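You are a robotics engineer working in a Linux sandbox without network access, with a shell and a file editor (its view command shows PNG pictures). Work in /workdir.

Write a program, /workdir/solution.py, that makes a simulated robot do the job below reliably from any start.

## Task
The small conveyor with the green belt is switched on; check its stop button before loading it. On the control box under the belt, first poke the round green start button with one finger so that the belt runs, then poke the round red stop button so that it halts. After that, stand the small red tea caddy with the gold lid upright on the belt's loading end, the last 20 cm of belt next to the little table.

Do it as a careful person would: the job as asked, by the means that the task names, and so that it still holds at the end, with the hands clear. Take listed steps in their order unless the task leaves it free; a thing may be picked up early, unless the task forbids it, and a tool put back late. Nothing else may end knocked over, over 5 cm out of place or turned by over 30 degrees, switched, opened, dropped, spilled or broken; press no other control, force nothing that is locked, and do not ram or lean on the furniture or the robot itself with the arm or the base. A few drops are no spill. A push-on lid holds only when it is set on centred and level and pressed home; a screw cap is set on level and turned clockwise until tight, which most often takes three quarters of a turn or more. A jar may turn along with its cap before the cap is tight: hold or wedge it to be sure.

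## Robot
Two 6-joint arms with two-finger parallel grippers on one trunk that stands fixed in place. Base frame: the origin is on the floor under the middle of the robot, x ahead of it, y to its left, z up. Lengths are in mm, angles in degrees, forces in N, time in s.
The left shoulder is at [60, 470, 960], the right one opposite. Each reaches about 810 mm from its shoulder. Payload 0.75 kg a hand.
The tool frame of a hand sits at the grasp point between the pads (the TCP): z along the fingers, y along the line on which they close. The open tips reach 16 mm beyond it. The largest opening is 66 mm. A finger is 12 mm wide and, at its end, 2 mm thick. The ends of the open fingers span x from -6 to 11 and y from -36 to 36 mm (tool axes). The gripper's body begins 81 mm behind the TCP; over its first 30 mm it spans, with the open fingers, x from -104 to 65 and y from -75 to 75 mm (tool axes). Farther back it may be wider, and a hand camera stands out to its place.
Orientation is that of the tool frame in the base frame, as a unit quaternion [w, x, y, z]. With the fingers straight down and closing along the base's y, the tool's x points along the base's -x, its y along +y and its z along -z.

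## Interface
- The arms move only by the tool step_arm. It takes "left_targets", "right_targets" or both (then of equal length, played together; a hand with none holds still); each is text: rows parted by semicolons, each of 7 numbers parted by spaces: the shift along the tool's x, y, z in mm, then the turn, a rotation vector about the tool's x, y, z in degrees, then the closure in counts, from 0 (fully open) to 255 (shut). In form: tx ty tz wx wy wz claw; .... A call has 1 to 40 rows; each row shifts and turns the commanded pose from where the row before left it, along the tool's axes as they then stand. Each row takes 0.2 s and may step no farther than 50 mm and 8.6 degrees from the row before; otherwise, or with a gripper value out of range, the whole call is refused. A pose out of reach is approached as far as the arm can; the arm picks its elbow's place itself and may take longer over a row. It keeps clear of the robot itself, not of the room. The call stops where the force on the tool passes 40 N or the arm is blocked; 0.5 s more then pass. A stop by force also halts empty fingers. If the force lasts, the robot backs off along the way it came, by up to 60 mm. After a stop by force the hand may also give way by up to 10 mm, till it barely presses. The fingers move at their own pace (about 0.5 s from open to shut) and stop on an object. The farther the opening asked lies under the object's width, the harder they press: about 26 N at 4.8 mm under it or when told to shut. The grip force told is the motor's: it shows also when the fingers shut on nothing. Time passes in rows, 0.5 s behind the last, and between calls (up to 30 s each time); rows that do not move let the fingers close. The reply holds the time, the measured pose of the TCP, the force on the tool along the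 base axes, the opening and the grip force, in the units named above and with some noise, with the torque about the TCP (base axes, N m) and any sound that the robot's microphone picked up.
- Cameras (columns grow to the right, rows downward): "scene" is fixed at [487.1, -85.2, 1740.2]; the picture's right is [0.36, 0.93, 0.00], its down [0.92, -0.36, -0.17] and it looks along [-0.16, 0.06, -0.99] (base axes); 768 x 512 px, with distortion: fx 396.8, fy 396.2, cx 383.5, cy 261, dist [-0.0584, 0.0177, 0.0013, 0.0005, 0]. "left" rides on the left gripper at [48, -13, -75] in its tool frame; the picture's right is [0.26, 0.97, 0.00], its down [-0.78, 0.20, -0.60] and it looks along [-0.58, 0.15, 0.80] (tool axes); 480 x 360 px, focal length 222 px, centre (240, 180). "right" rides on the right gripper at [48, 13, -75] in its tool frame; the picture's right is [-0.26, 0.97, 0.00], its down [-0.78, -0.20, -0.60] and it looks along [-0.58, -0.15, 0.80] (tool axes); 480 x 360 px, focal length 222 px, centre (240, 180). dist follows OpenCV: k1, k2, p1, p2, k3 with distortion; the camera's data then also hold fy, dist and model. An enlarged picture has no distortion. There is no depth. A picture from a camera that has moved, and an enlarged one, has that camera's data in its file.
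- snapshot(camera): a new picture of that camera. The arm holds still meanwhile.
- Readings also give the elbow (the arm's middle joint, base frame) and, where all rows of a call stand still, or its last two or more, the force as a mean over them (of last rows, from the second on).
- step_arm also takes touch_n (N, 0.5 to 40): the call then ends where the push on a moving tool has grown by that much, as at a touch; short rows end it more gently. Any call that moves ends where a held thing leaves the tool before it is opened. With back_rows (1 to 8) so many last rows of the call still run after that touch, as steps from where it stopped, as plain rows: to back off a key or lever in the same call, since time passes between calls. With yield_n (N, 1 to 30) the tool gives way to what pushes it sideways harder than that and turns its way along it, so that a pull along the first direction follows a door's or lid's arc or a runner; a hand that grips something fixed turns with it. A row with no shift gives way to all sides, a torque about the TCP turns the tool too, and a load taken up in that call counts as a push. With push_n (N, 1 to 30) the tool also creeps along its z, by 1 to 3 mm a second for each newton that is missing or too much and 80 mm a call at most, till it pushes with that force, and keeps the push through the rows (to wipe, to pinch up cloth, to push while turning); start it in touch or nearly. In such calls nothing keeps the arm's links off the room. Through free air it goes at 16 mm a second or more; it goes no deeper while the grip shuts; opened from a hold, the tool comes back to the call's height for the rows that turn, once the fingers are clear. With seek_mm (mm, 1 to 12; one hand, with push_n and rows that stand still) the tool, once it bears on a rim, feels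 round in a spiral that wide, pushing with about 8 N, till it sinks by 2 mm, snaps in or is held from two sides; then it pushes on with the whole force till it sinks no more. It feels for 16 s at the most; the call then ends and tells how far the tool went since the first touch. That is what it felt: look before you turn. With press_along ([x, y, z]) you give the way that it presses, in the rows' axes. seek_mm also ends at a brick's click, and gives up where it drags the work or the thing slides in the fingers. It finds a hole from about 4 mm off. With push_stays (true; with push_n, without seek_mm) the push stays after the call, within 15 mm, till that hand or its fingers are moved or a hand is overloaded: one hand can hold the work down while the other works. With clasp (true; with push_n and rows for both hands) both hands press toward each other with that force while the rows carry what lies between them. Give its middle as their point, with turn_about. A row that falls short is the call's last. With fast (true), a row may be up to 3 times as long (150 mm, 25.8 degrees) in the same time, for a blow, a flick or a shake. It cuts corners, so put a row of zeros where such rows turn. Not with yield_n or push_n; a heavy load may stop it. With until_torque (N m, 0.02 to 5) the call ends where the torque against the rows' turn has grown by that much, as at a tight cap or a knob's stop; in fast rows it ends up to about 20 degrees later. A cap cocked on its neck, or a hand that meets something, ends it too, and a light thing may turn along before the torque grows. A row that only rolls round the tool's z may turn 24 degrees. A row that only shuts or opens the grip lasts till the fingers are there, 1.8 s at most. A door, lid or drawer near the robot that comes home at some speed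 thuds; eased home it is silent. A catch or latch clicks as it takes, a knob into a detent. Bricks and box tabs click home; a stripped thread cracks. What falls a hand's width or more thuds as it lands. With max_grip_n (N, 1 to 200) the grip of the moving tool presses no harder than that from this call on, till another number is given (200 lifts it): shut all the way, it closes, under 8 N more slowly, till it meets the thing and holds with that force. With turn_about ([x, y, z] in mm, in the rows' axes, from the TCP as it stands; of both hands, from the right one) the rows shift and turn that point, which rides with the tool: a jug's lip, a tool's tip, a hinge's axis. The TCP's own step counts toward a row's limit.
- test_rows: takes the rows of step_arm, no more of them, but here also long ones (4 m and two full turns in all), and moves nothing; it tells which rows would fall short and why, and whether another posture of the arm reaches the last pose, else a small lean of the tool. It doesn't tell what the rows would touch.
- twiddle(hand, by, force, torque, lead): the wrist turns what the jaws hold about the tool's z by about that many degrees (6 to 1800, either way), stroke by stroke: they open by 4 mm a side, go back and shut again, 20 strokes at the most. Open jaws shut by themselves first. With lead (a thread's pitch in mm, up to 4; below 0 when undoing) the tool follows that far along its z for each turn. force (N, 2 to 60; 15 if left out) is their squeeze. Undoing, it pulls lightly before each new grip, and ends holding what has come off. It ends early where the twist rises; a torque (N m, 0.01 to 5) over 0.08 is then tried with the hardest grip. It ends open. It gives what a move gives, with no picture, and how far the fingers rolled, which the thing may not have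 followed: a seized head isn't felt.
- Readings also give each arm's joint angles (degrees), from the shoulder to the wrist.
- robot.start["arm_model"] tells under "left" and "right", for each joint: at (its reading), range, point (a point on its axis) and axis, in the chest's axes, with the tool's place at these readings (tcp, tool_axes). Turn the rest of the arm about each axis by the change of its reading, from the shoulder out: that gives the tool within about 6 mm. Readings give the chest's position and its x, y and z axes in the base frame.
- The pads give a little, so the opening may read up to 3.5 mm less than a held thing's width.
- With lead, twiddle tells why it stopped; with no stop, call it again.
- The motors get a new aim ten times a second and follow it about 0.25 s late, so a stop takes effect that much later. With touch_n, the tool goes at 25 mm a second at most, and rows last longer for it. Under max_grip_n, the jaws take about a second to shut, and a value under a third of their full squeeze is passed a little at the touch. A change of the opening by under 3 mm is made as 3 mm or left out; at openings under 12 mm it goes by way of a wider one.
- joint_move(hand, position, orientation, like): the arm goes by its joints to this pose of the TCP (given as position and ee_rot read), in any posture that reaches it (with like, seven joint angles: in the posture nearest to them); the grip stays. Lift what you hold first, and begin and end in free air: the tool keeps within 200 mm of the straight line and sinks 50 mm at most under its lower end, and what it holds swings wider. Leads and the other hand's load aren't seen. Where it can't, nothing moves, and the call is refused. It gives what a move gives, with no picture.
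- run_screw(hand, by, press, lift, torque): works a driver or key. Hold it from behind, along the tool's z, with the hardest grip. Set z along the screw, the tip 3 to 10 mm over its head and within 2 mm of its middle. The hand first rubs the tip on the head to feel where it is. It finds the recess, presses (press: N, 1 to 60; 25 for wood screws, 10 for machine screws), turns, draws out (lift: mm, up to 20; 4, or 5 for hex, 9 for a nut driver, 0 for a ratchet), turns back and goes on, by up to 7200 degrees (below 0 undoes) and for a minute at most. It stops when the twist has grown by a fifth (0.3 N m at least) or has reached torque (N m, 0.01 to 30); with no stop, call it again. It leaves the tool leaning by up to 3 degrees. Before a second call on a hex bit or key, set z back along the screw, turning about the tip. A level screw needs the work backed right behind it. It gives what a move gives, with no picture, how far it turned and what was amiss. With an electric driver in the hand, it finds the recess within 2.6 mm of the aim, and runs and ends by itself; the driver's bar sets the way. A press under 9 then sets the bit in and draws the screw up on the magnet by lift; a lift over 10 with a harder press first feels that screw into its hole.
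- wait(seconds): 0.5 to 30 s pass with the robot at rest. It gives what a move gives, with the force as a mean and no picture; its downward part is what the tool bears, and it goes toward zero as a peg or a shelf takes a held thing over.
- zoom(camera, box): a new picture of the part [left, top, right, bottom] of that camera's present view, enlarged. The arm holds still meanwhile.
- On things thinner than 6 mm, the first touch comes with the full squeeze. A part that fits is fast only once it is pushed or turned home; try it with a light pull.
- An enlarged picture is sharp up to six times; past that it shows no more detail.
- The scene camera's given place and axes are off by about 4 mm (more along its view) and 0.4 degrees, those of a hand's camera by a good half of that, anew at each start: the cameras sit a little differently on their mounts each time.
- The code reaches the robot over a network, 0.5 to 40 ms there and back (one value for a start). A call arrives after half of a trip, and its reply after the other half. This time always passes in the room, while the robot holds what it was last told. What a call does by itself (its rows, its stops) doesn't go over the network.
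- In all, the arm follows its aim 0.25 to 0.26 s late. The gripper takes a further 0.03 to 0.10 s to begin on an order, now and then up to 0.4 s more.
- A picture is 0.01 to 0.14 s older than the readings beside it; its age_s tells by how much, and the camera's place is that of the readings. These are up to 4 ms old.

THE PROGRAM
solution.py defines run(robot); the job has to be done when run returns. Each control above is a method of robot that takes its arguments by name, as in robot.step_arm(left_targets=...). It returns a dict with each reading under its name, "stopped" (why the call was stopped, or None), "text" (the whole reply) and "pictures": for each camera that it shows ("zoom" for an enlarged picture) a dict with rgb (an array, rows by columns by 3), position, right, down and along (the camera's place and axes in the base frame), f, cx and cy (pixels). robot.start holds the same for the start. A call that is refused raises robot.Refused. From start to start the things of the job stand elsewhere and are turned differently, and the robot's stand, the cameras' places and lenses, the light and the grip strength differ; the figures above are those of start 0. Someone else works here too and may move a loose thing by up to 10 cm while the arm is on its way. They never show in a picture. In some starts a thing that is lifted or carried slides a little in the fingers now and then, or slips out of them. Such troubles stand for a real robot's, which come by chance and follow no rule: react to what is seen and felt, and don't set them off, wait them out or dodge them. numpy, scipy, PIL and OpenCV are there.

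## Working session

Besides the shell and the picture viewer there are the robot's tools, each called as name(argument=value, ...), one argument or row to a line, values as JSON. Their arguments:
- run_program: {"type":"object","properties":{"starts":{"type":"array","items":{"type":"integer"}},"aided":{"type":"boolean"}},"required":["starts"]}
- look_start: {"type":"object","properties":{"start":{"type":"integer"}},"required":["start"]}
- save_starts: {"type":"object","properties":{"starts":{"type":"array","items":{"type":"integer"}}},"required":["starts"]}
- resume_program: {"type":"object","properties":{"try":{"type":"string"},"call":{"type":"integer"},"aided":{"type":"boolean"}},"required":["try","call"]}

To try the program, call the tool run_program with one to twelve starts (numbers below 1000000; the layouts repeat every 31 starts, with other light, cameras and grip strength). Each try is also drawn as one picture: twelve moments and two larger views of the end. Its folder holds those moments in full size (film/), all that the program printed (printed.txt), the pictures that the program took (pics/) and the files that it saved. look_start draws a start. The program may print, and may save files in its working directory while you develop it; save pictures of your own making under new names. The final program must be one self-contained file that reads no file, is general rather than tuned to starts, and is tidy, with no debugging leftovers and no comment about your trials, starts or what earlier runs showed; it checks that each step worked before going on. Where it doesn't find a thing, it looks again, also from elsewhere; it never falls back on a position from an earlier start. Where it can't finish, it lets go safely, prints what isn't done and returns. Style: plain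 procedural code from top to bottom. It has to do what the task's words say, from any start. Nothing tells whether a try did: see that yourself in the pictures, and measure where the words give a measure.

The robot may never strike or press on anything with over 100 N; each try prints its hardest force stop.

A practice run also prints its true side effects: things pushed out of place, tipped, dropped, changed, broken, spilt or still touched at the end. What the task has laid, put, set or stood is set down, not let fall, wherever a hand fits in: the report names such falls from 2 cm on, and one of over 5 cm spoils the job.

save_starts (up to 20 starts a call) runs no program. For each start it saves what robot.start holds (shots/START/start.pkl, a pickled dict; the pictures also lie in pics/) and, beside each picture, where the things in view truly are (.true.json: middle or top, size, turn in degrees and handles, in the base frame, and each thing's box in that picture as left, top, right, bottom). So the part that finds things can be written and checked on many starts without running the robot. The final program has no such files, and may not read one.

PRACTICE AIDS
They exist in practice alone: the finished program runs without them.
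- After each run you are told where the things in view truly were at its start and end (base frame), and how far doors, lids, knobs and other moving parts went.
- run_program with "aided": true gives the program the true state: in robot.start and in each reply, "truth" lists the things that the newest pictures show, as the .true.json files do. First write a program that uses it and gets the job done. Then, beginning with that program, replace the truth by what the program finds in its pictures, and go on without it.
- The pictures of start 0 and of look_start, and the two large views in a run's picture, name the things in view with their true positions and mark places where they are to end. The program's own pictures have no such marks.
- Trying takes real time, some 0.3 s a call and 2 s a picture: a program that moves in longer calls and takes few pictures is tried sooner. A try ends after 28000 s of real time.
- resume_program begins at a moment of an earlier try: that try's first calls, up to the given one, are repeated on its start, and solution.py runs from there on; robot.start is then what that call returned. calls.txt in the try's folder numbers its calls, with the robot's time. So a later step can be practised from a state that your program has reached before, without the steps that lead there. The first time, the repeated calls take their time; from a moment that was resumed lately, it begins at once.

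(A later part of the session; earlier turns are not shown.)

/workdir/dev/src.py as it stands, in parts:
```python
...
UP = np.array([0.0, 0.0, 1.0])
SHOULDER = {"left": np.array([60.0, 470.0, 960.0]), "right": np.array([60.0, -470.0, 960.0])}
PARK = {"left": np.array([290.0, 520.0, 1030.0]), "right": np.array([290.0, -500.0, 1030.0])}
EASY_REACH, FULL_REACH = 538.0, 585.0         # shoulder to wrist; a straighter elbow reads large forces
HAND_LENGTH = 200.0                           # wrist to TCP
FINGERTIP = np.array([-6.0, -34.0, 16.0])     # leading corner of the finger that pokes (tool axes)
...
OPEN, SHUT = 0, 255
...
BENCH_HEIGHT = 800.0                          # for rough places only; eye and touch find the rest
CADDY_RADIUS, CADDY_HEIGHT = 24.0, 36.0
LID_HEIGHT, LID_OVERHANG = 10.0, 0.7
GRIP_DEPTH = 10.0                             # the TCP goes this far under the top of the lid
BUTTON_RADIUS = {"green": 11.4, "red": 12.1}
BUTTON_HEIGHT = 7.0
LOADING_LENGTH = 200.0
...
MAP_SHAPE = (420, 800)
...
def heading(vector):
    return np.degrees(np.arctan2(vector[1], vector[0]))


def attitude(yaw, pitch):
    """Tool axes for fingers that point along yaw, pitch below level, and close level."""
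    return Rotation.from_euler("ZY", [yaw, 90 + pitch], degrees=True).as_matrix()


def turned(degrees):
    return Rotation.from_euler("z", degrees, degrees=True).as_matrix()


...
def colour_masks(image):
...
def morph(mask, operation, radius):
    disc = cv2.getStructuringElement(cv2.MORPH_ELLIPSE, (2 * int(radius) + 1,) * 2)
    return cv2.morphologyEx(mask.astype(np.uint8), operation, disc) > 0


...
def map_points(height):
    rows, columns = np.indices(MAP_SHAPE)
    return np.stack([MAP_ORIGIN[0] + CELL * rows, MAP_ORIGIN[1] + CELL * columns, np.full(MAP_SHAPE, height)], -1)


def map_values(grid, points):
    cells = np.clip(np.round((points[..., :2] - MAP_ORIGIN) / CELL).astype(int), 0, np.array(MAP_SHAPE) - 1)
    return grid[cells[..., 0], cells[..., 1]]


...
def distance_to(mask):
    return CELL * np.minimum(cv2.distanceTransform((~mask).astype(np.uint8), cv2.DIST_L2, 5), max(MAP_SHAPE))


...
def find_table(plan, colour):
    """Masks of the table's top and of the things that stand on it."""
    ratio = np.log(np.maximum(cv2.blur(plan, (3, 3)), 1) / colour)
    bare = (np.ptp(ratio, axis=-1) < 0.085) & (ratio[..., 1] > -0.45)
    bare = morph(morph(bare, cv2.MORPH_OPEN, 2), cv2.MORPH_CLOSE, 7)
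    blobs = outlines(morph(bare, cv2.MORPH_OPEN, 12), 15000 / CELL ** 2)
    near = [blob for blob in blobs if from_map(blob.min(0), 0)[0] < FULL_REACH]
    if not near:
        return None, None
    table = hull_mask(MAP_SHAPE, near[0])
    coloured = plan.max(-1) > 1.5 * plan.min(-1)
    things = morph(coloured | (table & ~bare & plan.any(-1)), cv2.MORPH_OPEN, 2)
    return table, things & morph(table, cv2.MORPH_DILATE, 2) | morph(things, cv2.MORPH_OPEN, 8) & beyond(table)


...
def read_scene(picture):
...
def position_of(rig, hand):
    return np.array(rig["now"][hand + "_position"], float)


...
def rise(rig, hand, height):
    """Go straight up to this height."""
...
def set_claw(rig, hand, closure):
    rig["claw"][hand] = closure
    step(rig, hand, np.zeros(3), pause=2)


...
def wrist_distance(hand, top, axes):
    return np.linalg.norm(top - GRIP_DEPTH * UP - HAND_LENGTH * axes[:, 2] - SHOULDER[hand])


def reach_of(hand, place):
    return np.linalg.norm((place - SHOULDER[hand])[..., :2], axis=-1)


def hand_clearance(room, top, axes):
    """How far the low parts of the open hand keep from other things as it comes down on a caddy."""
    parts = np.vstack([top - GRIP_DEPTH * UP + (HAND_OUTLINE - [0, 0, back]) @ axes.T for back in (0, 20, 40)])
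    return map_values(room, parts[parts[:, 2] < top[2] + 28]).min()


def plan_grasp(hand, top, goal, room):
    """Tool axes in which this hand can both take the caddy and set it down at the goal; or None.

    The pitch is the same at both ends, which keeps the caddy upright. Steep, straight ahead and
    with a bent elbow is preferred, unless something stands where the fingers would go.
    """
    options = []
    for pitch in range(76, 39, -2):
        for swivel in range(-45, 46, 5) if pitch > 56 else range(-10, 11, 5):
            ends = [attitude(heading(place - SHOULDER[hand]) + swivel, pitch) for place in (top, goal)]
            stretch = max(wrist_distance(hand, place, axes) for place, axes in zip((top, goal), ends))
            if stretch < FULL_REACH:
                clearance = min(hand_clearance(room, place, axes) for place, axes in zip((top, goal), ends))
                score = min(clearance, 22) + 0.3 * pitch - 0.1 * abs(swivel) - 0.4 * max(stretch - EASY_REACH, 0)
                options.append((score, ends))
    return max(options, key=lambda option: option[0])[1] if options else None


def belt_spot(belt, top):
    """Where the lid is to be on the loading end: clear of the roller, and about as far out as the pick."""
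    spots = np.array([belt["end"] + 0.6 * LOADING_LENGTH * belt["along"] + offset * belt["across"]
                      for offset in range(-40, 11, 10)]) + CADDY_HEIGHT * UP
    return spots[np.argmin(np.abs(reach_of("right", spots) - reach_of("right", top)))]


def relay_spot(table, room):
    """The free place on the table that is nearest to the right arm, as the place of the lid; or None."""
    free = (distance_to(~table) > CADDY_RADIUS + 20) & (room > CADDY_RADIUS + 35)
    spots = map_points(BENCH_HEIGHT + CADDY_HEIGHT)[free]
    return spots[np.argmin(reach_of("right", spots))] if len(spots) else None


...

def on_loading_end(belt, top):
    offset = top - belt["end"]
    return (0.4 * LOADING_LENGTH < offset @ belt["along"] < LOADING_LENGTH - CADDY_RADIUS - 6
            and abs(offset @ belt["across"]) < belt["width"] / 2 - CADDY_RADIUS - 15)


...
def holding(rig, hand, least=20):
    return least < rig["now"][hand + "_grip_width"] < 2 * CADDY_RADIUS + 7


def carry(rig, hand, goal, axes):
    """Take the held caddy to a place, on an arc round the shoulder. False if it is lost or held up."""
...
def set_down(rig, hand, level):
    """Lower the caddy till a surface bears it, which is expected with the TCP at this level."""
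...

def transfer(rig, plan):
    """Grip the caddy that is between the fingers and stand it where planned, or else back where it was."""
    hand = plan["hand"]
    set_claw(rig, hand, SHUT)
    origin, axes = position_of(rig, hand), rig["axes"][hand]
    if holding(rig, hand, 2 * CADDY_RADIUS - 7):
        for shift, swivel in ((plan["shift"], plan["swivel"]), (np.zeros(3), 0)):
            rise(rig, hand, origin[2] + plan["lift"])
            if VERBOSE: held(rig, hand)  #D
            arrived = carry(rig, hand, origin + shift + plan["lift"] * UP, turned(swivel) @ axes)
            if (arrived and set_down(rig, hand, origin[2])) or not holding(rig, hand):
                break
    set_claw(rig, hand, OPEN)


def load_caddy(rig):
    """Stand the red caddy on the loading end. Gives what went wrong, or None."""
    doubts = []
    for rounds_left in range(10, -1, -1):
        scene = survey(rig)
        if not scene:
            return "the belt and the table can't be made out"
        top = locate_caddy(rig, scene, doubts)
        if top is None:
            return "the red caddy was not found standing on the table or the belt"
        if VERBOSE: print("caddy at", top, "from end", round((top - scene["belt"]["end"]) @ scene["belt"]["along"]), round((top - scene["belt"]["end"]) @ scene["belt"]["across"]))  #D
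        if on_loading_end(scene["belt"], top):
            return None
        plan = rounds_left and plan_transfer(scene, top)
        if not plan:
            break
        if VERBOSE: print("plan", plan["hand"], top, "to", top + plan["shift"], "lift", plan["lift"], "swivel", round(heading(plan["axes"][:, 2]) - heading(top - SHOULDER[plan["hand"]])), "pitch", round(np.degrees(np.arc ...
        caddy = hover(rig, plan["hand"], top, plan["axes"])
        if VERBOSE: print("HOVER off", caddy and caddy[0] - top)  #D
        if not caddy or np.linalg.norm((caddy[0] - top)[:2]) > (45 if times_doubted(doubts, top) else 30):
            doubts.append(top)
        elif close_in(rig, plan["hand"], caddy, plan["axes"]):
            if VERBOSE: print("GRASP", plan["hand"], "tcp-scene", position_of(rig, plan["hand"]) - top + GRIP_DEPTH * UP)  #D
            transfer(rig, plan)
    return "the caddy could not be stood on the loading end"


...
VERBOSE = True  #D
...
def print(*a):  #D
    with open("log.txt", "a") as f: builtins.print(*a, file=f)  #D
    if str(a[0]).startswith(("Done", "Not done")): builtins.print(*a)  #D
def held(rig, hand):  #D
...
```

```bash
cd /workdir && cp dev/src.py dev/src_013.py && python3 - <<'EOF'
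p='dev/src.py'; s=open(p).read()
def rep(a,b):
    global s
    assert s.count(a)==1,(a,s.count(a)); s=s.replace(a,b)
def between(a,b,new):
    global s
    i=s.index(a); j=s.index(b,i); s=s[:i]+new+s[j:]
rep("""EASY_REACH, FULL_REACH = 538.0, 585.0         # shoulder to wrist; a straighter elbow reads large forces
""","""EASY_REACH, LONG_REACH, FULL_REACH = 538.0, 563.0, 585.0   # shoulder to wrist; farther, friction reads as force
""")
rep("""    bare = morph(morph(bare, cv2.MORPH_OPEN, 2), cv2.MORPH_CLOSE, 7)
""","""    bare = morph(morph(bare | colour_masks(plan)["gold"], cv2.MORPH_OPEN, 2), cv2.MORPH_CLOSE, 7)
""")
between("def plan_grasp(","def belt_spot(",'''def swivel_between(hand, start, end):
    return heading(end - SHOULDER[hand]) - heading(start - SHOULDER[hand])


def plan_grasp(hand, top, goal, room):
    """Tool axes in which this hand can take the caddy and, swung round, set it down at the goal; or None.

    The pitch is the same at both ends, which keeps the caddy upright. Steep, straight ahead and
    with a bent elbow is preferred, unless something stands where the fingers would go.
    """
    options = []
    for pitch in range(76, 39, -2):
        for swivel in range(-45, 46, 5) if pitch > 56 else range(-10, 11, 5):
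            ends = [(place, attitude(heading(place - SHOULDER[hand]) + swivel, pitch)) for place in (top, goal)]
            stretch = max(wrist_distance(hand, *end) for end in ends)
            if stretch < FULL_REACH:
                clearance = min(hand_clearance(room, *end) for end in ends)
                score = min(clearance, 22) + 0.3 * pitch - 0.1 * abs(swivel) - 0.4 * max(stretch - EASY_REACH, 0)
                options.append((score, ends[0][1]))
    return max(options, key=lambda option: option[0])[1] if options else None


''')
between("def relay_spot(","def on_loading_end(",'''def table_spot(scene, room, reach):
    """Where a lid can be over a free part of the table: near the belt, and within this reach of the right arm."""
    spots = map_points(BENCH_HEIGHT + CADDY_HEIGHT)
    costs = (np.linalg.norm(spots - scene["belt"]["end"], axis=-1)
             + 5 * np.maximum(reach_of("right", spots) - reach, 0)
             + 50 * np.maximum(CADDY_RADIUS + 35 - room, 0)
             + 500 * np.maximum(CADDY_RADIUS + 20 - distance_to(~scene["table"]), 0))
    return spots[np.unravel_index(costs.argmin(), MAP_SHAPE)]


def plan_transfer(scene, top):
    """The next move of the caddy: onto the belt if the right hand can get it, else to that hand's side.

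    The way to the belt stays over the table as far as the arm allows, and leaves it near the belt's end.
    """
    camera = scene["picture"]["position"]
    image = camera + (top - camera) * (camera[2] - BENCH_HEIGHT) / (camera[2] - top[2])
    own = [np.linalg.norm(map_points(place[2]) - place, axis=-1) < CADDY_RADIUS + 14 for place in (top, image)]
    room = distance_to(scene["things"] & ~own[0] & ~own[1])
    goals = {"right": belt_spot(scene["belt"], top), "left": table_spot(scene, room, EASY_REACH + 140)}
    handy = reach_of("right", top) < reach_of("right", goals["left"]) + 25
    for hand in ("right", "left") if handy else ("left", "right"):
        axes = plan_grasp(hand, top, goals[hand], room)
        if axes is None:
            continue
        way = [top, goals[hand]]
        brink = table_spot(scene, room, reach_of(hand, top) + LONG_REACH - wrist_distance(hand, top, axes))
        if hand == "right" and np.linalg.norm(brink - way[1]) < np.linalg.norm(top - way[1]) - 15:
            way.insert(1, brink)
        clearances = map_values(room, np.vstack([np.linspace(*leg, 40) for leg in zip(way, way[1:])]))
        crowded = clearances.min() < min(clearances[0] - 4, CADDY_RADIUS + 30)
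        return {"hand": hand, "axes": axes, "way": way, "lift": CADDY_HEIGHT + 16 if crowded else LIFT}
    return None


''')
rep("""GRIP_DEPTH = 10.0                             # the TCP goes this far under the top of the lid
""","""GRIP_DEPTH = 10.0                             # the TCP goes this far under the top of the lid
LIFT = 28.0                                   # the caddy is carried low, just clear of the belt's rails
""")
between("def transfer(","def load_caddy(",'''def transfer(rig, plan):
    """Grip the caddy that is between the fingers and stand it where planned, or else back where it was.

    True if it was set down.
    """
    hand, start = plan["hand"], plan["way"][0]
    set_claw(rig, hand, SHUT)
    origin, axes = position_of(rig, hand), rig["axes"][hand]
    standing = False
    if holding(rig, hand, 2 * CADDY_RADIUS - 7):
        for way in (plan["way"], plan["way"][::-1]):
            rise(rig, hand, origin[2] + plan["lift"])
            if VERBOSE: held(rig, hand)  #D
            for place in way[1:]:
                arrived = carry(rig, hand, origin + place - start + plan["lift"] * UP,
                                turned(swivel_between(hand, start, place)) @ axes)
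            standing = arrived and set_down(rig, hand, origin[2])
            if standing or not holding(rig, hand):
                break
    set_claw(rig, hand, OPEN)
    return standing


''')
rep('''    """Stand the red caddy on the loading end. Gives what went wrong, or None."""
    doubts = []
''','''    """Stand the red caddy on the loading end. Gives what went wrong, or None.

    Every round begins with a fresh look, so a caddy that was moved or has slipped is taken anew.
    """
    doubts, standing = [], True
''')
rep('''        if on_loading_end(scene["belt"], top):
''','''        if standing and on_loading_end(scene["belt"], top):
''')
rep('''"to", top + plan["shift"],''','''"to", plan["way"][1:],''')
rep('''            transfer(rig, plan)
''','''            standing = transfer(rig, plan)
''')
open(p,'w').write(s)
EOF
cat > dev/t_plan2.py <<'EOF'
import sys,glob,numpy as np,cv2,time
sys.path.insert(0,'dev')
import src as S, lib
S.print=print
tiles=[]
for d in sorted(glob.glob('runs/01[123]_start*')):
  for f in sorted(glob.glob(d+'/pics/*scene.png'))[2:]:
    p=lib.pic(f); sc=S.read_scene(p)
    T=S.map_points(800)[sc['table']]
    c=T[np.argmin(T[:,0]+T[:,1])]
    o=''
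    for lid in sc['lids']:
        if lid[1]>280 and len(sc['lids'])>1: continue
        t=time.time(); pl=S.plan_transfer(sc,lid)
        o+=' %s r%d '%(lid[:2].round(),S.reach_of('right',lid))+(str(pl) if not pl else '%s %s p%d w%d l%d'%(pl['hand'][0],' '.join(str(w[:2].round()) for w in pl['way'][1:]),round(np.degrees(np.arcsin(-pl['axes'][2,2]))),S.wrist_distance(pl['hand'],lid,pl['axes']),pl['lift']))
    print(d[9:],f[-13:-10],T.min(0)[:2],'cut',round((c-T.min(0))[:2].sum()),o)
print(time.time()-t)
EOF
python3 dev/t_plan2.py | sed 's/\. */ /g; s/  */ /g'
```

```text
start0 058 [284 92 ] cut 18 [375 242 ] r778 l [364 136 ] p76 w345 l28
start0 103 [284 92 ] cut 18 [341 136 ] r667 r [406 134 ] [ 617 -100 ] p48 w534 l28
start0 157 [284 92 ] cut 18 [618 -89 ] r675 r [ 627 -100 ] p46 w536 l28
start1 057 [288 104 ] cut 16 [341 185 ] r713 l [344 146 ] p76 w356 l28
start1 102 [288 104 ] cut 18 [340 140 ] r671 r [386 146 ] [612 -88 ] p48 w537 l28
start1 155 [288 104 ] cut 16 [612 -80 ] r675 r [621 -88 ] p44 w532 l28
start12 055 [296 150 ] cut 16 [477 210 ] r797 l [338 192 ] p76 w447 l28
start12 100 [298 150 ] cut 14 [344 190 ] r718 r [632 -40 ] p40 w565 l28
start12 152 [296 150 ] cut 16 [631 -36 ] r716 r [632 -40 ] p40 w563 l28
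start17 058 [352 96 ] cut 14 [575 393 ] r1004 l [394 138 ] p76 w476 l28
start17 087 [352 96 ] cut 14 [536 332 ] r932 l [394 138 ] p76 w451 l28
start17 132 [352 96 ] cut 14 [403 138 ] r698 r [438 138 ] [646 -96 ] p40 w545 l28
start17 187 [352 96 ] cut 14 [648 -86 ] r702 r [657 -96 ] p40 w549 l28
start22 064 [340 96 ] cut 16 [549 259 ] r877 l [384 138 ] p76 w492 l28
start22 081 [340 96 ] cut 16 [608 181 ] r850 l [382 138 ] p64 w533 l28
start22 131 [340 96 ] cut 22 [388 130 ] r683 r [430 138 ] [629 -92 ] p42 w535 l28
start22 183 [340 96 ] cut 16 [630 -91 ] r684 r [629 -92 ] p42 w536 l28
start3 064 [298 48 ] cut 16 [572 252 ] r884 l [438 92 ] p76 w511 l28
start3 114 [298 48 ] cut 16 [347 86 ] r625 r [396 92 ] [ 590 -144 ] p62 w533 l28
start3 170 [298 48 ] cut 16 [ 592 -137 ] r627 r [ 601 -144 ] p62 w535 l28
start10 064 [286 52 ] cut 16 [390 114 ] r671 r [468 94 ] [ 627 -138 ] p48 w537 l28
start10 115 [286 52 ] cut 16 [ 632 -124 ] r668 r [ 627 -138 ] p48 w534 l28
start15 063 [328 94 ] cut 20 [366 169 ] r708 l [376 136 ] p76 w385 l28
start15 079 [328 94 ] cut 20 [461 195 ] r776 l [374 136 ] p76 w441 l28
start15 123 [328 94 ] cut 22 [384 131 ] r682 r [424 136 ] [632 -98 ] p44 w539 l28
start15 176 [328 94 ] cut 20 [634 -90 ] r688 r [642 -98 ] p40 w535 l28
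start19 060 [336 98 ] cut 24 [370 258 ] r791 l [386 142 ] p76 w333 l28
start19 079 [344 98 ] cut 16 [416 213 ] r770 l [386 142 ] p76 w395 l28
start19 124 [344 98 ] cut 22 [398 136 ] r693 r [432 142 ] [641 -90 ] p40 w540 l28
start19 177 [344 98 ] cut 16 [640 -78 ] r699 r [651 -90 ] p40 w546 l28
start20 069 [348 96 ] cut 14 [628 158 ] r846 l [390 138 ] p54 w533 l28
start20 117 [350 96 ] cut 16 [405 136 ] r697 r [438 138 ] [648 -96 ] p40 w544 l28
start20 167 [350 96 ] cut 16 [647 -86 ] r701 r [658 -96 ] p40 w547 l28
start21 072 [280 98 ] cut 18 
start21 113 [280 98 ] cut 18 [341 145 ] r675 r [406 140 ] [623 -96 ] p46 w536 l28
start21 163 [280 98 ] cut 18 [ 632 -100 ] r681 r [633 -96 ] p42 w532 l28
start25 061 [282 40 ] cut 16 
start25 077 [282 40 ] cut 16 
start25 120 [282 40 ] cut 16 [334 85 ] r619 r [398 84 ] [ 590 -152 ] p64 w533 l28
start25 171 [282 40 ] cut 16 [ 588 -139 ] r623 r [ 600 -152 ] p62 w531 l28
start27 064 [292 44 ] cut 14 [409 88 ] r658 r [460 86 ] [ 632 -148 ] p52 w535 l28
start27 114 [292 44 ] cut 14 [ 632 -139 ] r661 r [ 632 -150 ] p52 w538 l28
start41 060 [282 44 ] cut 16 [387 106 ] r662 r [470 86 ] [ 625 -146 ] p50 w534 l28
start41 113 [282 44 ] cut 16 [ 631 -129 ] r665 r [ 625 -146 ] p50 w537 l28
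start7 065 [290 42 ] cut 18 [564 166 ] r811 l [450 84 ] p74 w536 l28
start7 114 [290 42 ] cut 20 [356 80 ] r624 r [410 84 ] [ 596 -147 ] p62 w532 l28
start7 130 [290 42 ] cut 18 [433 115 ] r693 r [510 86 ] [ 636 -148 ] p40 w540 l28
start7 175 [290 42 ] cut 18 [351 78 ] r620 r [398 84 ] [ 586 -148 ] p64 w534 l28
start7 223 [290 42 ] cut 18 [ 589 -134 ] r626 r [ 596 -148 ] p62 w534 l28
start81 061 [332 96 ] cut 24 [364 260 ] r790 l [386 138 ] p76 w326 l28
start81 105 [338 96 ] cut 18 [393 135 ] r690 r [438 138 ] [646 -97 ] p40 w537 l28
start81 123 [338 96 ] cut 16 [445 173 ] r749 l [386 138 ] p76 w441 l28
start81 166 [338 96 ] cut 18 [393 137 ] r692 r [438 138 ] [645 -98 ] p40 w539 l28
start81 195 [338 96 ] cut 18 [394 145 ] r700 r [438 138 ] [656 -98 ] p40 w546 l28
start81 248 [338 96 ] cut 16 [658 -89 ] r709 r [666 -98 ] p40 w556 l28
start126 062 [290 46 ] cut 14 [396 116 ] r675 r [486 88 ] [ 632 -144 ] p46 w536 l28
start126 115 [290 46 ] cut 14 [ 632 -135 ] r663 r [ 631 -144 ] p50 w535 l28
start128 063 [292 46 ] cut 14 [419 194 ] r755 l [444 88 ] p76 w408 l28
start128 108 [292 46 ] cut 16 [348 89 ] r628 r [416 88 ] [ 603 -146 ] p60 w530 l28
start128 138 [292 46 ] cut 18 [338 73 ] r610 r [378 88 ] [ 585 -145 ] p66 w531 l28
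start128 167 [292 46 ] cut 16 [388 296 ] r833 l [444 88 ] p76 w328 l28
start128 175 [292 46 ] cut 16 [388 296 ] r833 l [444 88 ] p76 w328 l28
start128 183 [292 46 ] cut 16 [388 296 ] r833 l [444 88 ] p76 w328 l28
start129 064 [330 96 ] cut 18 [506 218 ] r819 l [374 140 ] p76 w467 l28
start129 081 [332 94 ] cut 18 [577 242 ] r879 l [374 140 ] p76 w520 l28
start129 126 [332 96 ] cut 16 [387 139 ] r691 r [434 140 ] [642 -97 ] p40 w538 l28
start129 177 [330 96 ] cut 18 [644 -91 ] r695 r [652 -98 ] p40 w542 l28
start130 062 [286 48 ] cut 18 [386 97 ] r654 r [446 90 ] [ 630 -148 ] p54 w537 l28
start130 113 [286 48 ] cut 18 [ 636 -145 ] r661 r [ 630 -148 ] p52 w538 l28
start132 063 [284 34 ] cut 16 [557 236 ] r863 l [458 78 ] p76 w504 l28
start132 109 [284 34 ] cut 16 [340 76 ] r613 r [394 78 ] [ 587 -158 ] p66 w533 l28
start132 160 [284 34 ] cut 16 [ 587 -149 ] r616 r [ 597 -158 ] p64 w531 l28
start133 062 [288 50 ] cut 18 
start133 106 [288 50 ] cut 18 [337 84 ] r619 r [384 92 ] [ 582 -144 ] p64 w533 l28
start133 155 [288 50 ] cut 16 [ 578 -136 ] r616 r [ 582 -144 ] p66 w537 l28
start135 065 [340 106 ] cut 16 [391 251 ] r793 l [382 148 ] p76 w353 l28
start135 109 [340 106 ] cut 14 [395 143 ] r698 r [422 148 ] [646 -86 ] p40 w545 l28
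start135 163 [340 106 ] cut 14 [651 -76 ] r710 r [657 -85 ] p40 w557 l28
start137 063 [290 48 ] cut 16 [440 247 ] r811 l [442 90 ] p76 w396 l28 [533 100 ] r740 l [442 90 ] p70 w534 l28
start137 080 [290 48 ] cut 16 [440 247 ] r811 l [442 90 ] p76 w396 l28 [557 172 ] r811 l [442 90 ] p76 w534 l28
start137 127 [290 50 ] cut 14 [440 247 ] r811 l [438 92 ] p76 w396 l28 [347 84 ] r623 r [384 92 ] [ 589 -146 ] p64 w538 l28
start137 177 [290 50 ] cut 14 [ 589 -138 ] r624 r [ 589 -146 ] p64 w538 l28 [439 247 ] r811 l [438 92 ] p76 w396 l28
start138 067 [292 54 ] cut 14 [432 270 ] r828 l [432 96 ] p76 w379 l28
start138 113 [292 54 ] cut 14 [342 91 ] r627 r [390 96 ] [ 598 -141 ] p62 w535 l28
start138 164 [292 54 ] cut 14 [ 601 -132 ] r637 r [ 608 -141 ] p58 w533 l28
start140 064 [334 104 ] cut 16 [374 227 ] r764 l [376 148 ] p76 w353 l28
start140 080 [332 104 ] cut 18 [410 180 ] r738 l [376 148 ] p76 w410 l28
start142 063 [286 44 ] cut 16 [441 220 ] r788 l [448 86 ] p76 w411 l28
start142 109 [286 44 ] cut 16 [342 86 ] r623 r [394 86 ] [ 591 -150 ] p64 w537 l28
start142 161 [286 44 ] cut 16 [ 593 -140 ] r626 r [ 601 -150 ] p62 w534 l28
start147 058 [286 94 ] cut 18 [441 278 ] r839 l [360 138 ] p76 w383 l28
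start147 086 [286 96 ] cut 16 [340 149 ] r680 r [420 138 ] [625 -94 ] p44 w536 l28
start147 140 [286 96 ] cut 16 [625 -83 ] r684 r [625 -94 ] p42 w536 l28
0 07686710357666016
```

```bash
cd /workdir && cp dev/src.py solution.py
```

```text
(no output)
```

run_program(
  starts=[128,140,148,150,152,153,154,167,170,172,175,177],
)

```text
start 128: the program ran to its end; ended at 127 s after 135 calls; force stops 1, the hardest at 40 N; side effects: none; picture: runs/014_start128/film.png
truly, at the start (base frame, mm): date coder start button middle [418.0, -200.0, 708.0], slid to -0.0 (shut 0.0, open 5.0); date coder stop button middle [418.0, -250.0, 708.0], slid to -0.0 (shut 0.0, open 5.0); small tea caddy middle [418.0, 198.0, 818.0], turned -126.0 degrees; date coder infeed top [620.0, -170.0, 800.0], turned -90.0 degrees; small tea caddy middle [387.0, 300.0, 818.0], turned 90.0 degrees; date coder power switch middle [413.0, -130.0, 700.0], turned to 90.0 degrees (shut 0.0, open 90.0); packed tea box middle [680.0, 160.0, 830.0], turned -177.0 degrees; ink cartridge middle [430.0, -710.0, 832.0], turned -90.0 degrees; packed tea box middle [680.0, 275.0, 830.0], turned -180.0 degrees
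truly, at the end (base frame, mm): date coder start button middle [418.0, -200.0, 708.0], slid to -0.0 (shut 0.0, open 5.0); date coder stop button middle [418.0, -250.0, 708.0], slid to -0.0 (shut 0.0, open 5.0); small tea caddy middle [657.0, -135.0, 818.0], turned -173.0 degrees; date coder infeed top [620.0, -170.0, 800.0], turned -90.0 degrees; small tea caddy middle [387.0, 300.0, 818.0], turned 90.0 degrees; ink cartridge middle [430.0, -710.0, 832.0], turned -90.0 degrees; packed tea box middle [680.0, 505.0, 830.0], turned 177.0 degrees
truly, parts that move: date coder start button slides from 0 (shut) to 5 (open) mm: -0 at the start, -0 to 5 on the way, -0 at the end; date coder stop button slides from 0 (shut) to 5 (open) mm: -0 at the start, -0 to 5 on the way, -0 at the end; date coder power switch turns from 0 (shut) to 90 (open) degrees: 90 at the start, 90 to 90 on the way, 90 at the end
Done: the belt ran and stopped, and the red caddy stands on its loading end.

start 140: the program ran to its end; ended at 161 s after 163 calls; force stops 0; side effects: none; picture: runs/014_start140/film.png
truly, at the start (base frame, mm): date coder start button middle [468.0, -150.0, 708.0], slid to -0.0 (shut 0.0, open 5.0); date coder stop button middle [468.0, -200.0, 708.0], slid to -0.0 (shut 0.0, open 5.0); small tea caddy middle [381.0, 222.0, 818.0], turned 16.0 degrees; date coder infeed top [670.0, -120.0, 800.0], turned -90.0 degrees; date coder power switch middle [463.0, -80.0, 700.0], turned to 90.0 degrees (shut 0.0, open 90.0)
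truly, at the end (base frame, mm): date coder start button middle [468.0, -150.0, 708.0], slid to -0.0 (shut 0.0, open 5.0); date coder stop button middle [468.0, -200.0, 708.0], slid to -0.0 (shut 0.0, open 5.0); small tea caddy middle [650.0, -79.0, 818.0], turned -16.0 degrees; date coder infeed top [670.0, -120.0, 800.0], turned -90.0 degrees; ink cartridge middle [480.0, -660.0, 832.0], turned -90.0 degrees
truly, parts that move: date coder start button slides from 0 (shut) to 5 (open) mm: -0 at the start, -0 to 5 on the way, -0 at the end; date coder stop button slides from 0 (shut) to 5 (open) mm: -0 at the start, -0 to 5 on the way, -0 at the end; date coder power switch turns from 0 (shut) to 90 (open) degrees: 90 at the start, 90 to 90 on the way, 90 at the end
Done: the belt ran and stopped, and the red caddy stands on its loading end.

start 148: the program ran to its end; ended at 107 s after 107 calls; force stops 0; side effects: none; picture: runs/014_start148/film.png
truly, at the start (base frame, mm): date coder start button middle [418.0, -200.0, 708.0], slid to -0.0 (shut 0.0, open 5.0); date coder stop button middle [418.0, -250.0, 708.0], slid to -0.0 (shut 0.0, open 5.0); small tea caddy middle [407.0, 134.0, 818.0], turned 9.0 degrees; date coder infeed top [620.0, -170.0, 800.0], turned -90.0 degrees; small tea caddy middle [440.0, 264.0, 818.0], turned 90.0 degrees; date coder power switch middle [413.0, -130.0, 700.0], turned to 90.0 degrees (shut 0.0, open 90.0); packed tea box middle [680.0, 160.0, 830.0], turned -177.0 degrees; packed tea box middle [680.0, 275.0, 830.0], turned -180.0 degrees; ink cartridge middle [430.0, -710.0, 832.0], turned -90.0 degrees
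truly, at the end (base frame, mm): date coder start button middle [418.0, -200.0, 708.0], slid to -0.0 (shut 0.0, open 5.0); date coder stop button middle [418.0, -250.0, 708.0], slid to -0.0 (shut 0.0, open 5.0); small tea caddy middle [640.0, -135.0, 818.0], turned -20.0 degrees; date coder infeed top [620.0, -170.0, 800.0], turned -90.0 degrees; ink cartridge middle [430.0, -710.0, 832.0], turned -90.0 degrees; small tea caddy middle [440.0, 264.0, 818.0], turned 90.0 degrees; packed tea box middle [680.0, 505.0, 830.0], turned 177.0 degrees
truly, parts that move: date coder start button slides from 0 (shut) to 5 (open) mm: -0 at the start, -0 to 4.7 on the way, -0 at the end; date coder stop button slides from 0 (shut) to 5 (open) mm: -0 at the start, -0 to 5 on the way, -0 at the end; date coder power switch turns from 0 (shut) to 90 (open) degrees: 90 at the start, 90 to 90 on the way, 90 at the end
Done: the belt ran and stopped, and the red caddy stands on its loading end.

start 150: the program ran to its end; ended at 136 s after 145 calls; force stops 0; side effects: none; picture: runs/014_start150/film.png
truly, at the start (base frame, mm): date coder start button middle [468.0, -150.0, 708.0], slid to -0.0 (shut 0.0, open 5.0); date coder stop button middle [468.0, -200.0, 708.0], slid to -0.0 (shut 0.0, open 5.0); small tea caddy middle [455.0, 242.0, 818.0], turned 57.0 degrees; date coder infeed top [670.0, -120.0, 800.0], turned -90.0 degrees; date coder power switch middle [463.0, -80.0, 700.0], turned to 90.0 degrees (shut 0.0, open 90.0); packed tea box middle [730.0, 210.0, 830.0], turned -177.0 degrees
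truly, at the end (base frame, mm): date coder start button middle [468.0, -150.0, 708.0], slid to -0.0 (shut 0.0, open 5.0); date coder stop button middle [468.0, -200.0, 708.0], slid to -0.0 (shut 0.0, open 5.0); small tea caddy middle [641.0, -91.0, 818.0], turned 13.0 degrees; date coder infeed top [670.0, -120.0, 800.0], turned -90.0 degrees; small tea caddy middle [490.0, 462.0, 818.0], turned 90.0 degrees; ink cartridge middle [480.0, -660.0, 832.0], turned -90.0 degrees
truly, parts that move: date coder start button slides from 0 (shut) to 5 (open) mm: -0 at the start, -0 to 5 on the way, -0 at the end; date coder stop button slides from 0 (shut) to 5 (open) mm: -0 at the start, -0 to 5 on the way, -0 at the end; date coder power switch turns from 0 (shut) to 90 (open) degrees: 90 at the start, 90 to 90 on the way, 90 at the end
Done: the belt ran and stopped, and the red caddy stands on its loading end.

start 152: the program ran to its end; ended at 159 s after 168 calls; force stops 0; side effects: none; picture: runs/014_start152/film.png
truly, at the start (base frame, mm): date coder start button middle [469.0, -150.0, 708.0], slid to -0.0 (shut 0.0, open 5.0); date coder stop button middle [469.0, -200.0, 708.0], slid to -0.0 (shut 0.0, open 5.0); small tea caddy middle [411.0, 196.0, 818.0], turned 117.0 degrees; date coder infeed top [670.0, -120.0, 800.0], turned -90.0 degrees; date coder power switch middle [463.0, -80.0, 700.0], turned to 90.0 degrees (shut 0.0, open 90.0); small tea caddy middle [490.0, 300.0, 818.0], turned 90.0 degrees
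truly, at the end (base frame, mm): date coder start button middle [469.0, -150.0, 708.0], slid to -0.0 (shut 0.0, open 5.0); date coder stop button middle [469.0, -200.0, 708.0], slid to -0.0 (shut 0.0, open 5.0); small tea caddy middle [657.0, -84.0, 818.0], turned 77.0 degrees; date coder infeed top [670.0, -120.0, 800.0], turned -90.0 degrees; ink cartridge middle [480.0, -660.0, 832.0], turned -90.0 degrees; small tea caddy middle [490.0, 300.0, 818.0], turned 90.0 degrees
truly, parts that move: date coder start button slides from 0 (shut) to 5 (open) mm: -0 at the start, -0 to 4.4 on the way, -0 at the end; date coder stop button slides from 0 (shut) to 5 (open) mm: -0 at the start, -0 to 5 on the way, -0 at the end; date coder power switch turns from 0 (shut) to 90 (open) degrees: 90 at the start, 90 to 90 on the way, 90 at the end
Done: the belt ran and stopped, and the red caddy stands on its loading end.

start 153: the program ran to its end; ended at 160 s after 176 calls; force stops 0; side effects: none; picture: runs/014_start153/film.png
truly, at the start (base frame, mm): date coder start button middle [418.0, -200.0, 708.0], slid to -0.0 (shut 0.0, open 5.0); date coder stop button middle [418.0, -250.0, 708.0], slid to -0.0 (shut 0.0, open 5.0); small tea caddy middle [439.0, 344.0, 818.0], turned 141.0 degrees; date coder infeed top [620.0, -170.0, 800.0], turned -90.0 degrees; date coder power switch middle [413.0, -130.0, 700.0], turned to 90.0 degrees (shut 0.0, open 90.0); packed tea box middle [680.0, 160.0, 830.0], turned -177.0 degrees; ink cartridge middle [430.0, -710.0, 832.0], turned -90.0 degrees; packed tea box middle [680.0, 275.0, 830.0], turned -180.0 degrees; small tea caddy middle [440.0, 460.0, 818.0], turned 90.0 degrees
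truly, at the end (base frame, mm): date coder start button middle [418.0, -200.0, 708.0], slid to -0.0 (shut 0.0, open 5.0); date coder stop button middle [418.0, -250.0, 708.0], slid to -0.0 (shut 0.0, open 5.0); small tea caddy middle [646.0, -139.0, 818.0], turned 81.0 degrees; date coder infeed top [620.0, -170.0, 800.0], turned -90.0 degrees; small tea caddy middle [440.0, 460.0, 818.0], turned 90.0 degrees; ink cartridge middle [430.0, -710.0, 832.0], turned -90.0 degrees; packed tea box middle [680.0, 505.0, 830.0], turned 177.0 degrees
truly, parts that move: date coder start button slides from 0 (shut) to 5 (open) mm: -0 at the start, -0 to 5 on the way, -0 at the end; date coder stop button slides from 0 (shut) to 5 (open) mm: -0 at the start, -0 to 5 on the way, -0 at the end; date coder power switch turns from 0 (shut) to 90 (open) degrees: 90 at the start, 90 to 90 on the way, 90 at the end
Done: the belt ran and stopped, and the red caddy stands on its loading end.

start 154: the program ran to its end; ended at 107 s after 114 calls; force stops 0; side effects: none; picture: runs/014_start154/film.png
truly, at the start (base frame, mm): date coder start button middle [418.0, -200.0, 708.0], slid to -0.0 (shut 0.0, open 5.0); date coder stop button middle [418.0, -250.0, 708.0], slid to -0.0 (shut 0.0, open 5.0); small tea caddy middle [412.0, 119.0, 818.0], turned 102.0 degrees; date coder infeed top [620.0, -170.0, 800.0], turned -90.0 degrees; small tea caddy middle [440.0, 229.0, 818.0], turned 90.0 degrees; date coder power switch middle [413.0, -130.0, 700.0], turned to 90.0 degrees (shut 0.0, open 90.0); packed tea box middle [680.0, 160.0, 830.0], turned -177.0 degrees; packed tea box middle [680.0, 275.0, 830.0], turned -180.0 degrees
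truly, at the end (base frame, mm): date coder start button middle [418.0, -200.0, 708.0], slid to -0.0 (shut 0.0, open 5.0); date coder stop button middle [418.0, -250.0, 708.0], slid to -0.0 (shut 0.0, open 5.0); small tea caddy middle [645.0, -139.0, 818.0], turned 72.0 degrees; date coder infeed top [620.0, -170.0, 800.0], turned -90.0 degrees; ink cartridge middle [430.0, -710.0, 832.0], turned -90.0 degrees; small tea caddy middle [440.0, 229.0, 818.0], turned 90.0 degrees; packed tea box middle [680.0, 505.0, 830.0], turned 177.0 degrees
truly, parts that move: date coder start button slides from 0 (shut) to 5 (open) mm: -0 at the start, -0 to 5 on the way, -0 at the end; date coder stop button slides from 0 (shut) to 5 (open) mm: -0 at the start, -0 to 5 on the way, -0 at the end; date coder power switch turns from 0 (shut) to 90 (open) degrees: 90 at the start, 90 to 90 on the way, 90 at the end
Done: the belt ran and stopped, and the red caddy stands on its loading end.

start 167: the program ran to its end; ended at 137 s after 136 calls; force stops 0; side effects: none; picture: runs/014_start167/film.png
truly, at the start (base frame, mm): date coder start button middle [418.0, -100.0, 708.0], slid to -0.0 (shut 0.0, open 5.0); date coder stop button middle [418.0, -150.0, 708.0], slid to -0.0 (shut 0.0, open 5.0); small tea caddy middle [470.0, 209.0, 818.0], turned -85.0 degrees; date coder infeed top [620.0, -70.0, 800.0], turned -90.0 degrees; date coder power switch middle [413.0, -30.0, 700.0], turned to 90.0 degrees (shut 0.0, open 90.0); small tea caddy middle [359.0, 400.0, 818.0], turned 90.0 degrees; packed tea box middle [680.0, 260.0, 830.0], turned -177.0 degrees
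truly, at the end (base frame, mm): date coder start button middle [418.0, -100.0, 708.0], slid to -0.0 (shut 0.0, open 5.0); date coder stop button middle [418.0, -150.0, 708.0], slid to -0.0 (shut 0.0, open 5.0); small tea caddy middle [626.0, -41.0, 818.0], turned -128.0 degrees; date coder infeed top [620.0, -70.0, 800.0], turned -90.0 degrees; small tea caddy middle [359.0, 400.0, 818.0], turned 90.0 degrees; ink cartridge middle [430.0, -610.0, 832.0], turned -90.0 degrees
truly, parts that move: date coder start button slides from 0 (shut) to 5 (open) mm: -0 at the start, -0 to 4.6 on the way, -0 at the end; date coder stop button slides from 0 (shut) to 5 (open) mm: -0 at the start, -0 to 4.4 on the way, -0 at the end; date coder power switch turns from 0 (shut) to 90 (open) degrees: 90 at the start, 90 to 90 on the way, 90 at the end
Done: the belt ran and stopped, and the red caddy stands on its loading end.

start 170: the program ran to its end; ended at 149 s after 160 calls; force stops 0; side effects: none; picture: runs/014_start170/film.png
truly, at the start (base frame, mm): date coder start button middle [468.0, -150.0, 708.0], slid to -0.0 (shut 0.0, open 5.0); date coder stop button middle [468.0, -200.0, 708.0], slid to -0.0 (shut 0.0, open 5.0); small tea caddy middle [374.0, 173.0, 818.0], turned -86.0 degrees; date coder infeed top [670.0, -120.0, 800.0], turned -90.0 degrees; date coder power switch middle [463.0, -80.0, 700.0], turned to 90.0 degrees (shut 0.0, open 90.0); small tea caddy middle [490.0, 385.0, 818.0], turned 90.0 degrees; packed tea box middle [730.0, 210.0, 830.0], turned -177.0 degrees; ink cartridge middle [480.0, -660.0, 832.0], turned -90.0 degrees
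truly, at the end (base frame, mm): date coder start button middle [468.0, -150.0, 708.0], slid to -0.0 (shut 0.0, open 5.0); date coder stop button middle [468.0, -200.0, 708.0], slid to -0.0 (shut 0.0, open 5.0); small tea caddy middle [638.0, -89.0, 818.0], turned -115.0 degrees; date coder infeed top [670.0, -120.0, 800.0], turned -90.0 degrees; ink cartridge middle [480.0, -660.0, 832.0], turned -90.0 degrees; small tea caddy middle [490.0, 385.0, 818.0], turned 90.0 degrees
truly, parts that move: date coder start button slides from 0 (shut) to 5 (open) mm: -0 at the start, -0 to 4.2 on the way, -0 at the end; date coder stop button slides from 0 (shut) to 5 (open) mm: -0 at the start, -0 to 5 on the way, -0 at the end; date coder power switch turns from 0 (shut) to 90 (open) degrees: 90 at the start, 90 to 90 on the way, 90 at the end
Done: the belt ran and stopped, and the red caddy stands on its loading end.

start 172: the program ran to its end; ended at 163 s after 174 calls; force stops 0; side effects: none; picture: runs/014_start172/film.png
truly, at the start (base frame, mm): date coder start button middle [468.0, -150.0, 708.0], slid to -0.0 (shut 0.0, open 5.0); date coder stop button middle [468.0, -200.0, 708.0], slid to -0.0 (shut 0.0, open 5.0); small tea caddy middle [566.0, 399.0, 818.0], turned -82.0 degrees; date coder infeed top [670.0, -120.0, 800.0], turned -90.0 degrees; date coder power switch middle [463.0, -80.0, 700.0], turned to 90.0 degrees (shut 0.0, open 90.0)
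truly, at the end (base frame, mm): date coder start button middle [468.0, -150.0, 708.0], slid to -0.0 (shut 0.0, open 5.0); date coder stop button middle [468.0, -200.0, 708.0], slid to -0.0 (shut 0.0, open 5.0); small tea caddy middle [645.0, -89.0, 818.0], turned -153.0 degrees; date coder infeed top [670.0, -120.0, 800.0], turned -90.0 degrees; small tea caddy middle [490.0, 523.0, 818.0], turned 90.0 degrees; ink cartridge middle [480.0, -660.0, 832.0], turned -90.0 degrees
truly, parts that move: date coder start button slides from 0 (shut) to 5 (open) mm: -0 at the start, -0 to 3.9 on the way, -0 at the end; date coder stop button slides from 0 (shut) to 5 (open) mm: -0 at the start, -0 to 4.5 on the way, -0 at the end; date coder power switch turns from 0 (shut) to 90 (open) degrees: 90 at the start, 90 to 90 on the way, 90 at the end
Done: the belt ran and stopped, and the red caddy stands on its loading end.

start 175: the program ran to its end; ended at 144 s after 147 calls; force stops 0; side effects: none; picture: runs/014_start175/film.png
truly, at the start (base frame, mm): date coder start button middle [468.0, -150.0, 708.0], slid to -0.0 (shut 0.0, open 5.0); date coder stop button middle [468.0, -200.0, 708.0], slid to -0.0 (shut 0.0, open 5.0); small tea caddy middle [624.0, 160.0, 818.0], turned 95.0 degrees; date coder infeed top [670.0, -120.0, 800.0], turned -90.0 degrees; date coder power switch middle [463.0, -80.0, 700.0], turned to 90.0 degrees (shut 0.0, open 90.0)
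truly, at the end (base frame, mm): date coder start button middle [468.0, -150.0, 708.0], slid to -0.0 (shut 0.0, open 5.0); date coder stop button middle [468.0, -200.0, 708.0], slid to -0.0 (shut 0.0, open 5.0); small tea caddy middle [641.0, -85.0, 818.0], turned 50.0 degrees; date coder infeed top [670.0, -120.0, 800.0], turned -90.0 degrees; ink cartridge middle [480.0, -660.0, 832.0], turned -90.0 degrees
truly, parts that move: date coder start button slides from 0 (shut) to 5 (open) mm: -0 at the start, -0 to 5 on the way, -0 at the end; date coder stop button slides from 0 (shut) to 5 (open) mm: -0 at the start, -0 to 5 on the way, -0 at the end; date coder power switch turns from 0 (shut) to 90 (open) degrees: 90 at the start, 90 to 90 on the way, 90 at the end
Done: the belt ran and stopped, and the red caddy stands on its loading end.

start 177: the program ran to its end; ended at 187 s after 203 calls; force stops 0; side effects: none; picture: runs/014_start177/film.png
truly, at the start (base frame, mm): date coder start button middle [468.0, -150.0, 708.0], slid to -0.0 (shut 0.0, open 5.0); date coder stop button middle [468.0, -200.0, 708.0], slid to -0.0 (shut 0.0, open 5.0); small tea caddy middle [550.0, 264.0, 818.0], turned 171.0 degrees; date coder infeed top [670.0, -120.0, 800.0], turned -90.0 degrees; date coder power switch middle [463.0, -80.0, 700.0], turned to 90.0 degrees (shut 0.0, open 90.0); ink cartridge middle [480.0, -660.0, 832.0], turned -90.0 degrees
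truly, at the end (base frame, mm): date coder start button middle [468.0, -150.0, 708.0], slid to -0.0 (shut 0.0, open 5.0); date coder stop button middle [468.0, -200.0, 708.0], slid to -0.0 (shut 0.0, open 5.0); small tea caddy middle [638.0, -94.0, 818.0], turned 121.0 degrees; date coder infeed top [670.0, -120.0, 800.0], turned -90.0 degrees; ink cartridge middle [480.0, -660.0, 832.0], turned -90.0 degrees; small tea caddy middle [562.0, 350.0, 818.0], turned 90.0 degrees
truly, parts that move: date coder start button slides from 0 (shut) to 5 (open) mm: -0 at the start, -0 to 5 on the way, -0 at the end; date coder stop button slides from 0 (shut) to 5 (open) mm: -0 at the start, -0 to 5 on the way, -0 at the end; date coder power switch turns from 0 (shut) to 90 (open) degrees: 90 at the start, 90 to 90 on the way, 90 at the end
Done: the belt ran and stopped, and the red caddy stands on its loading end.
```

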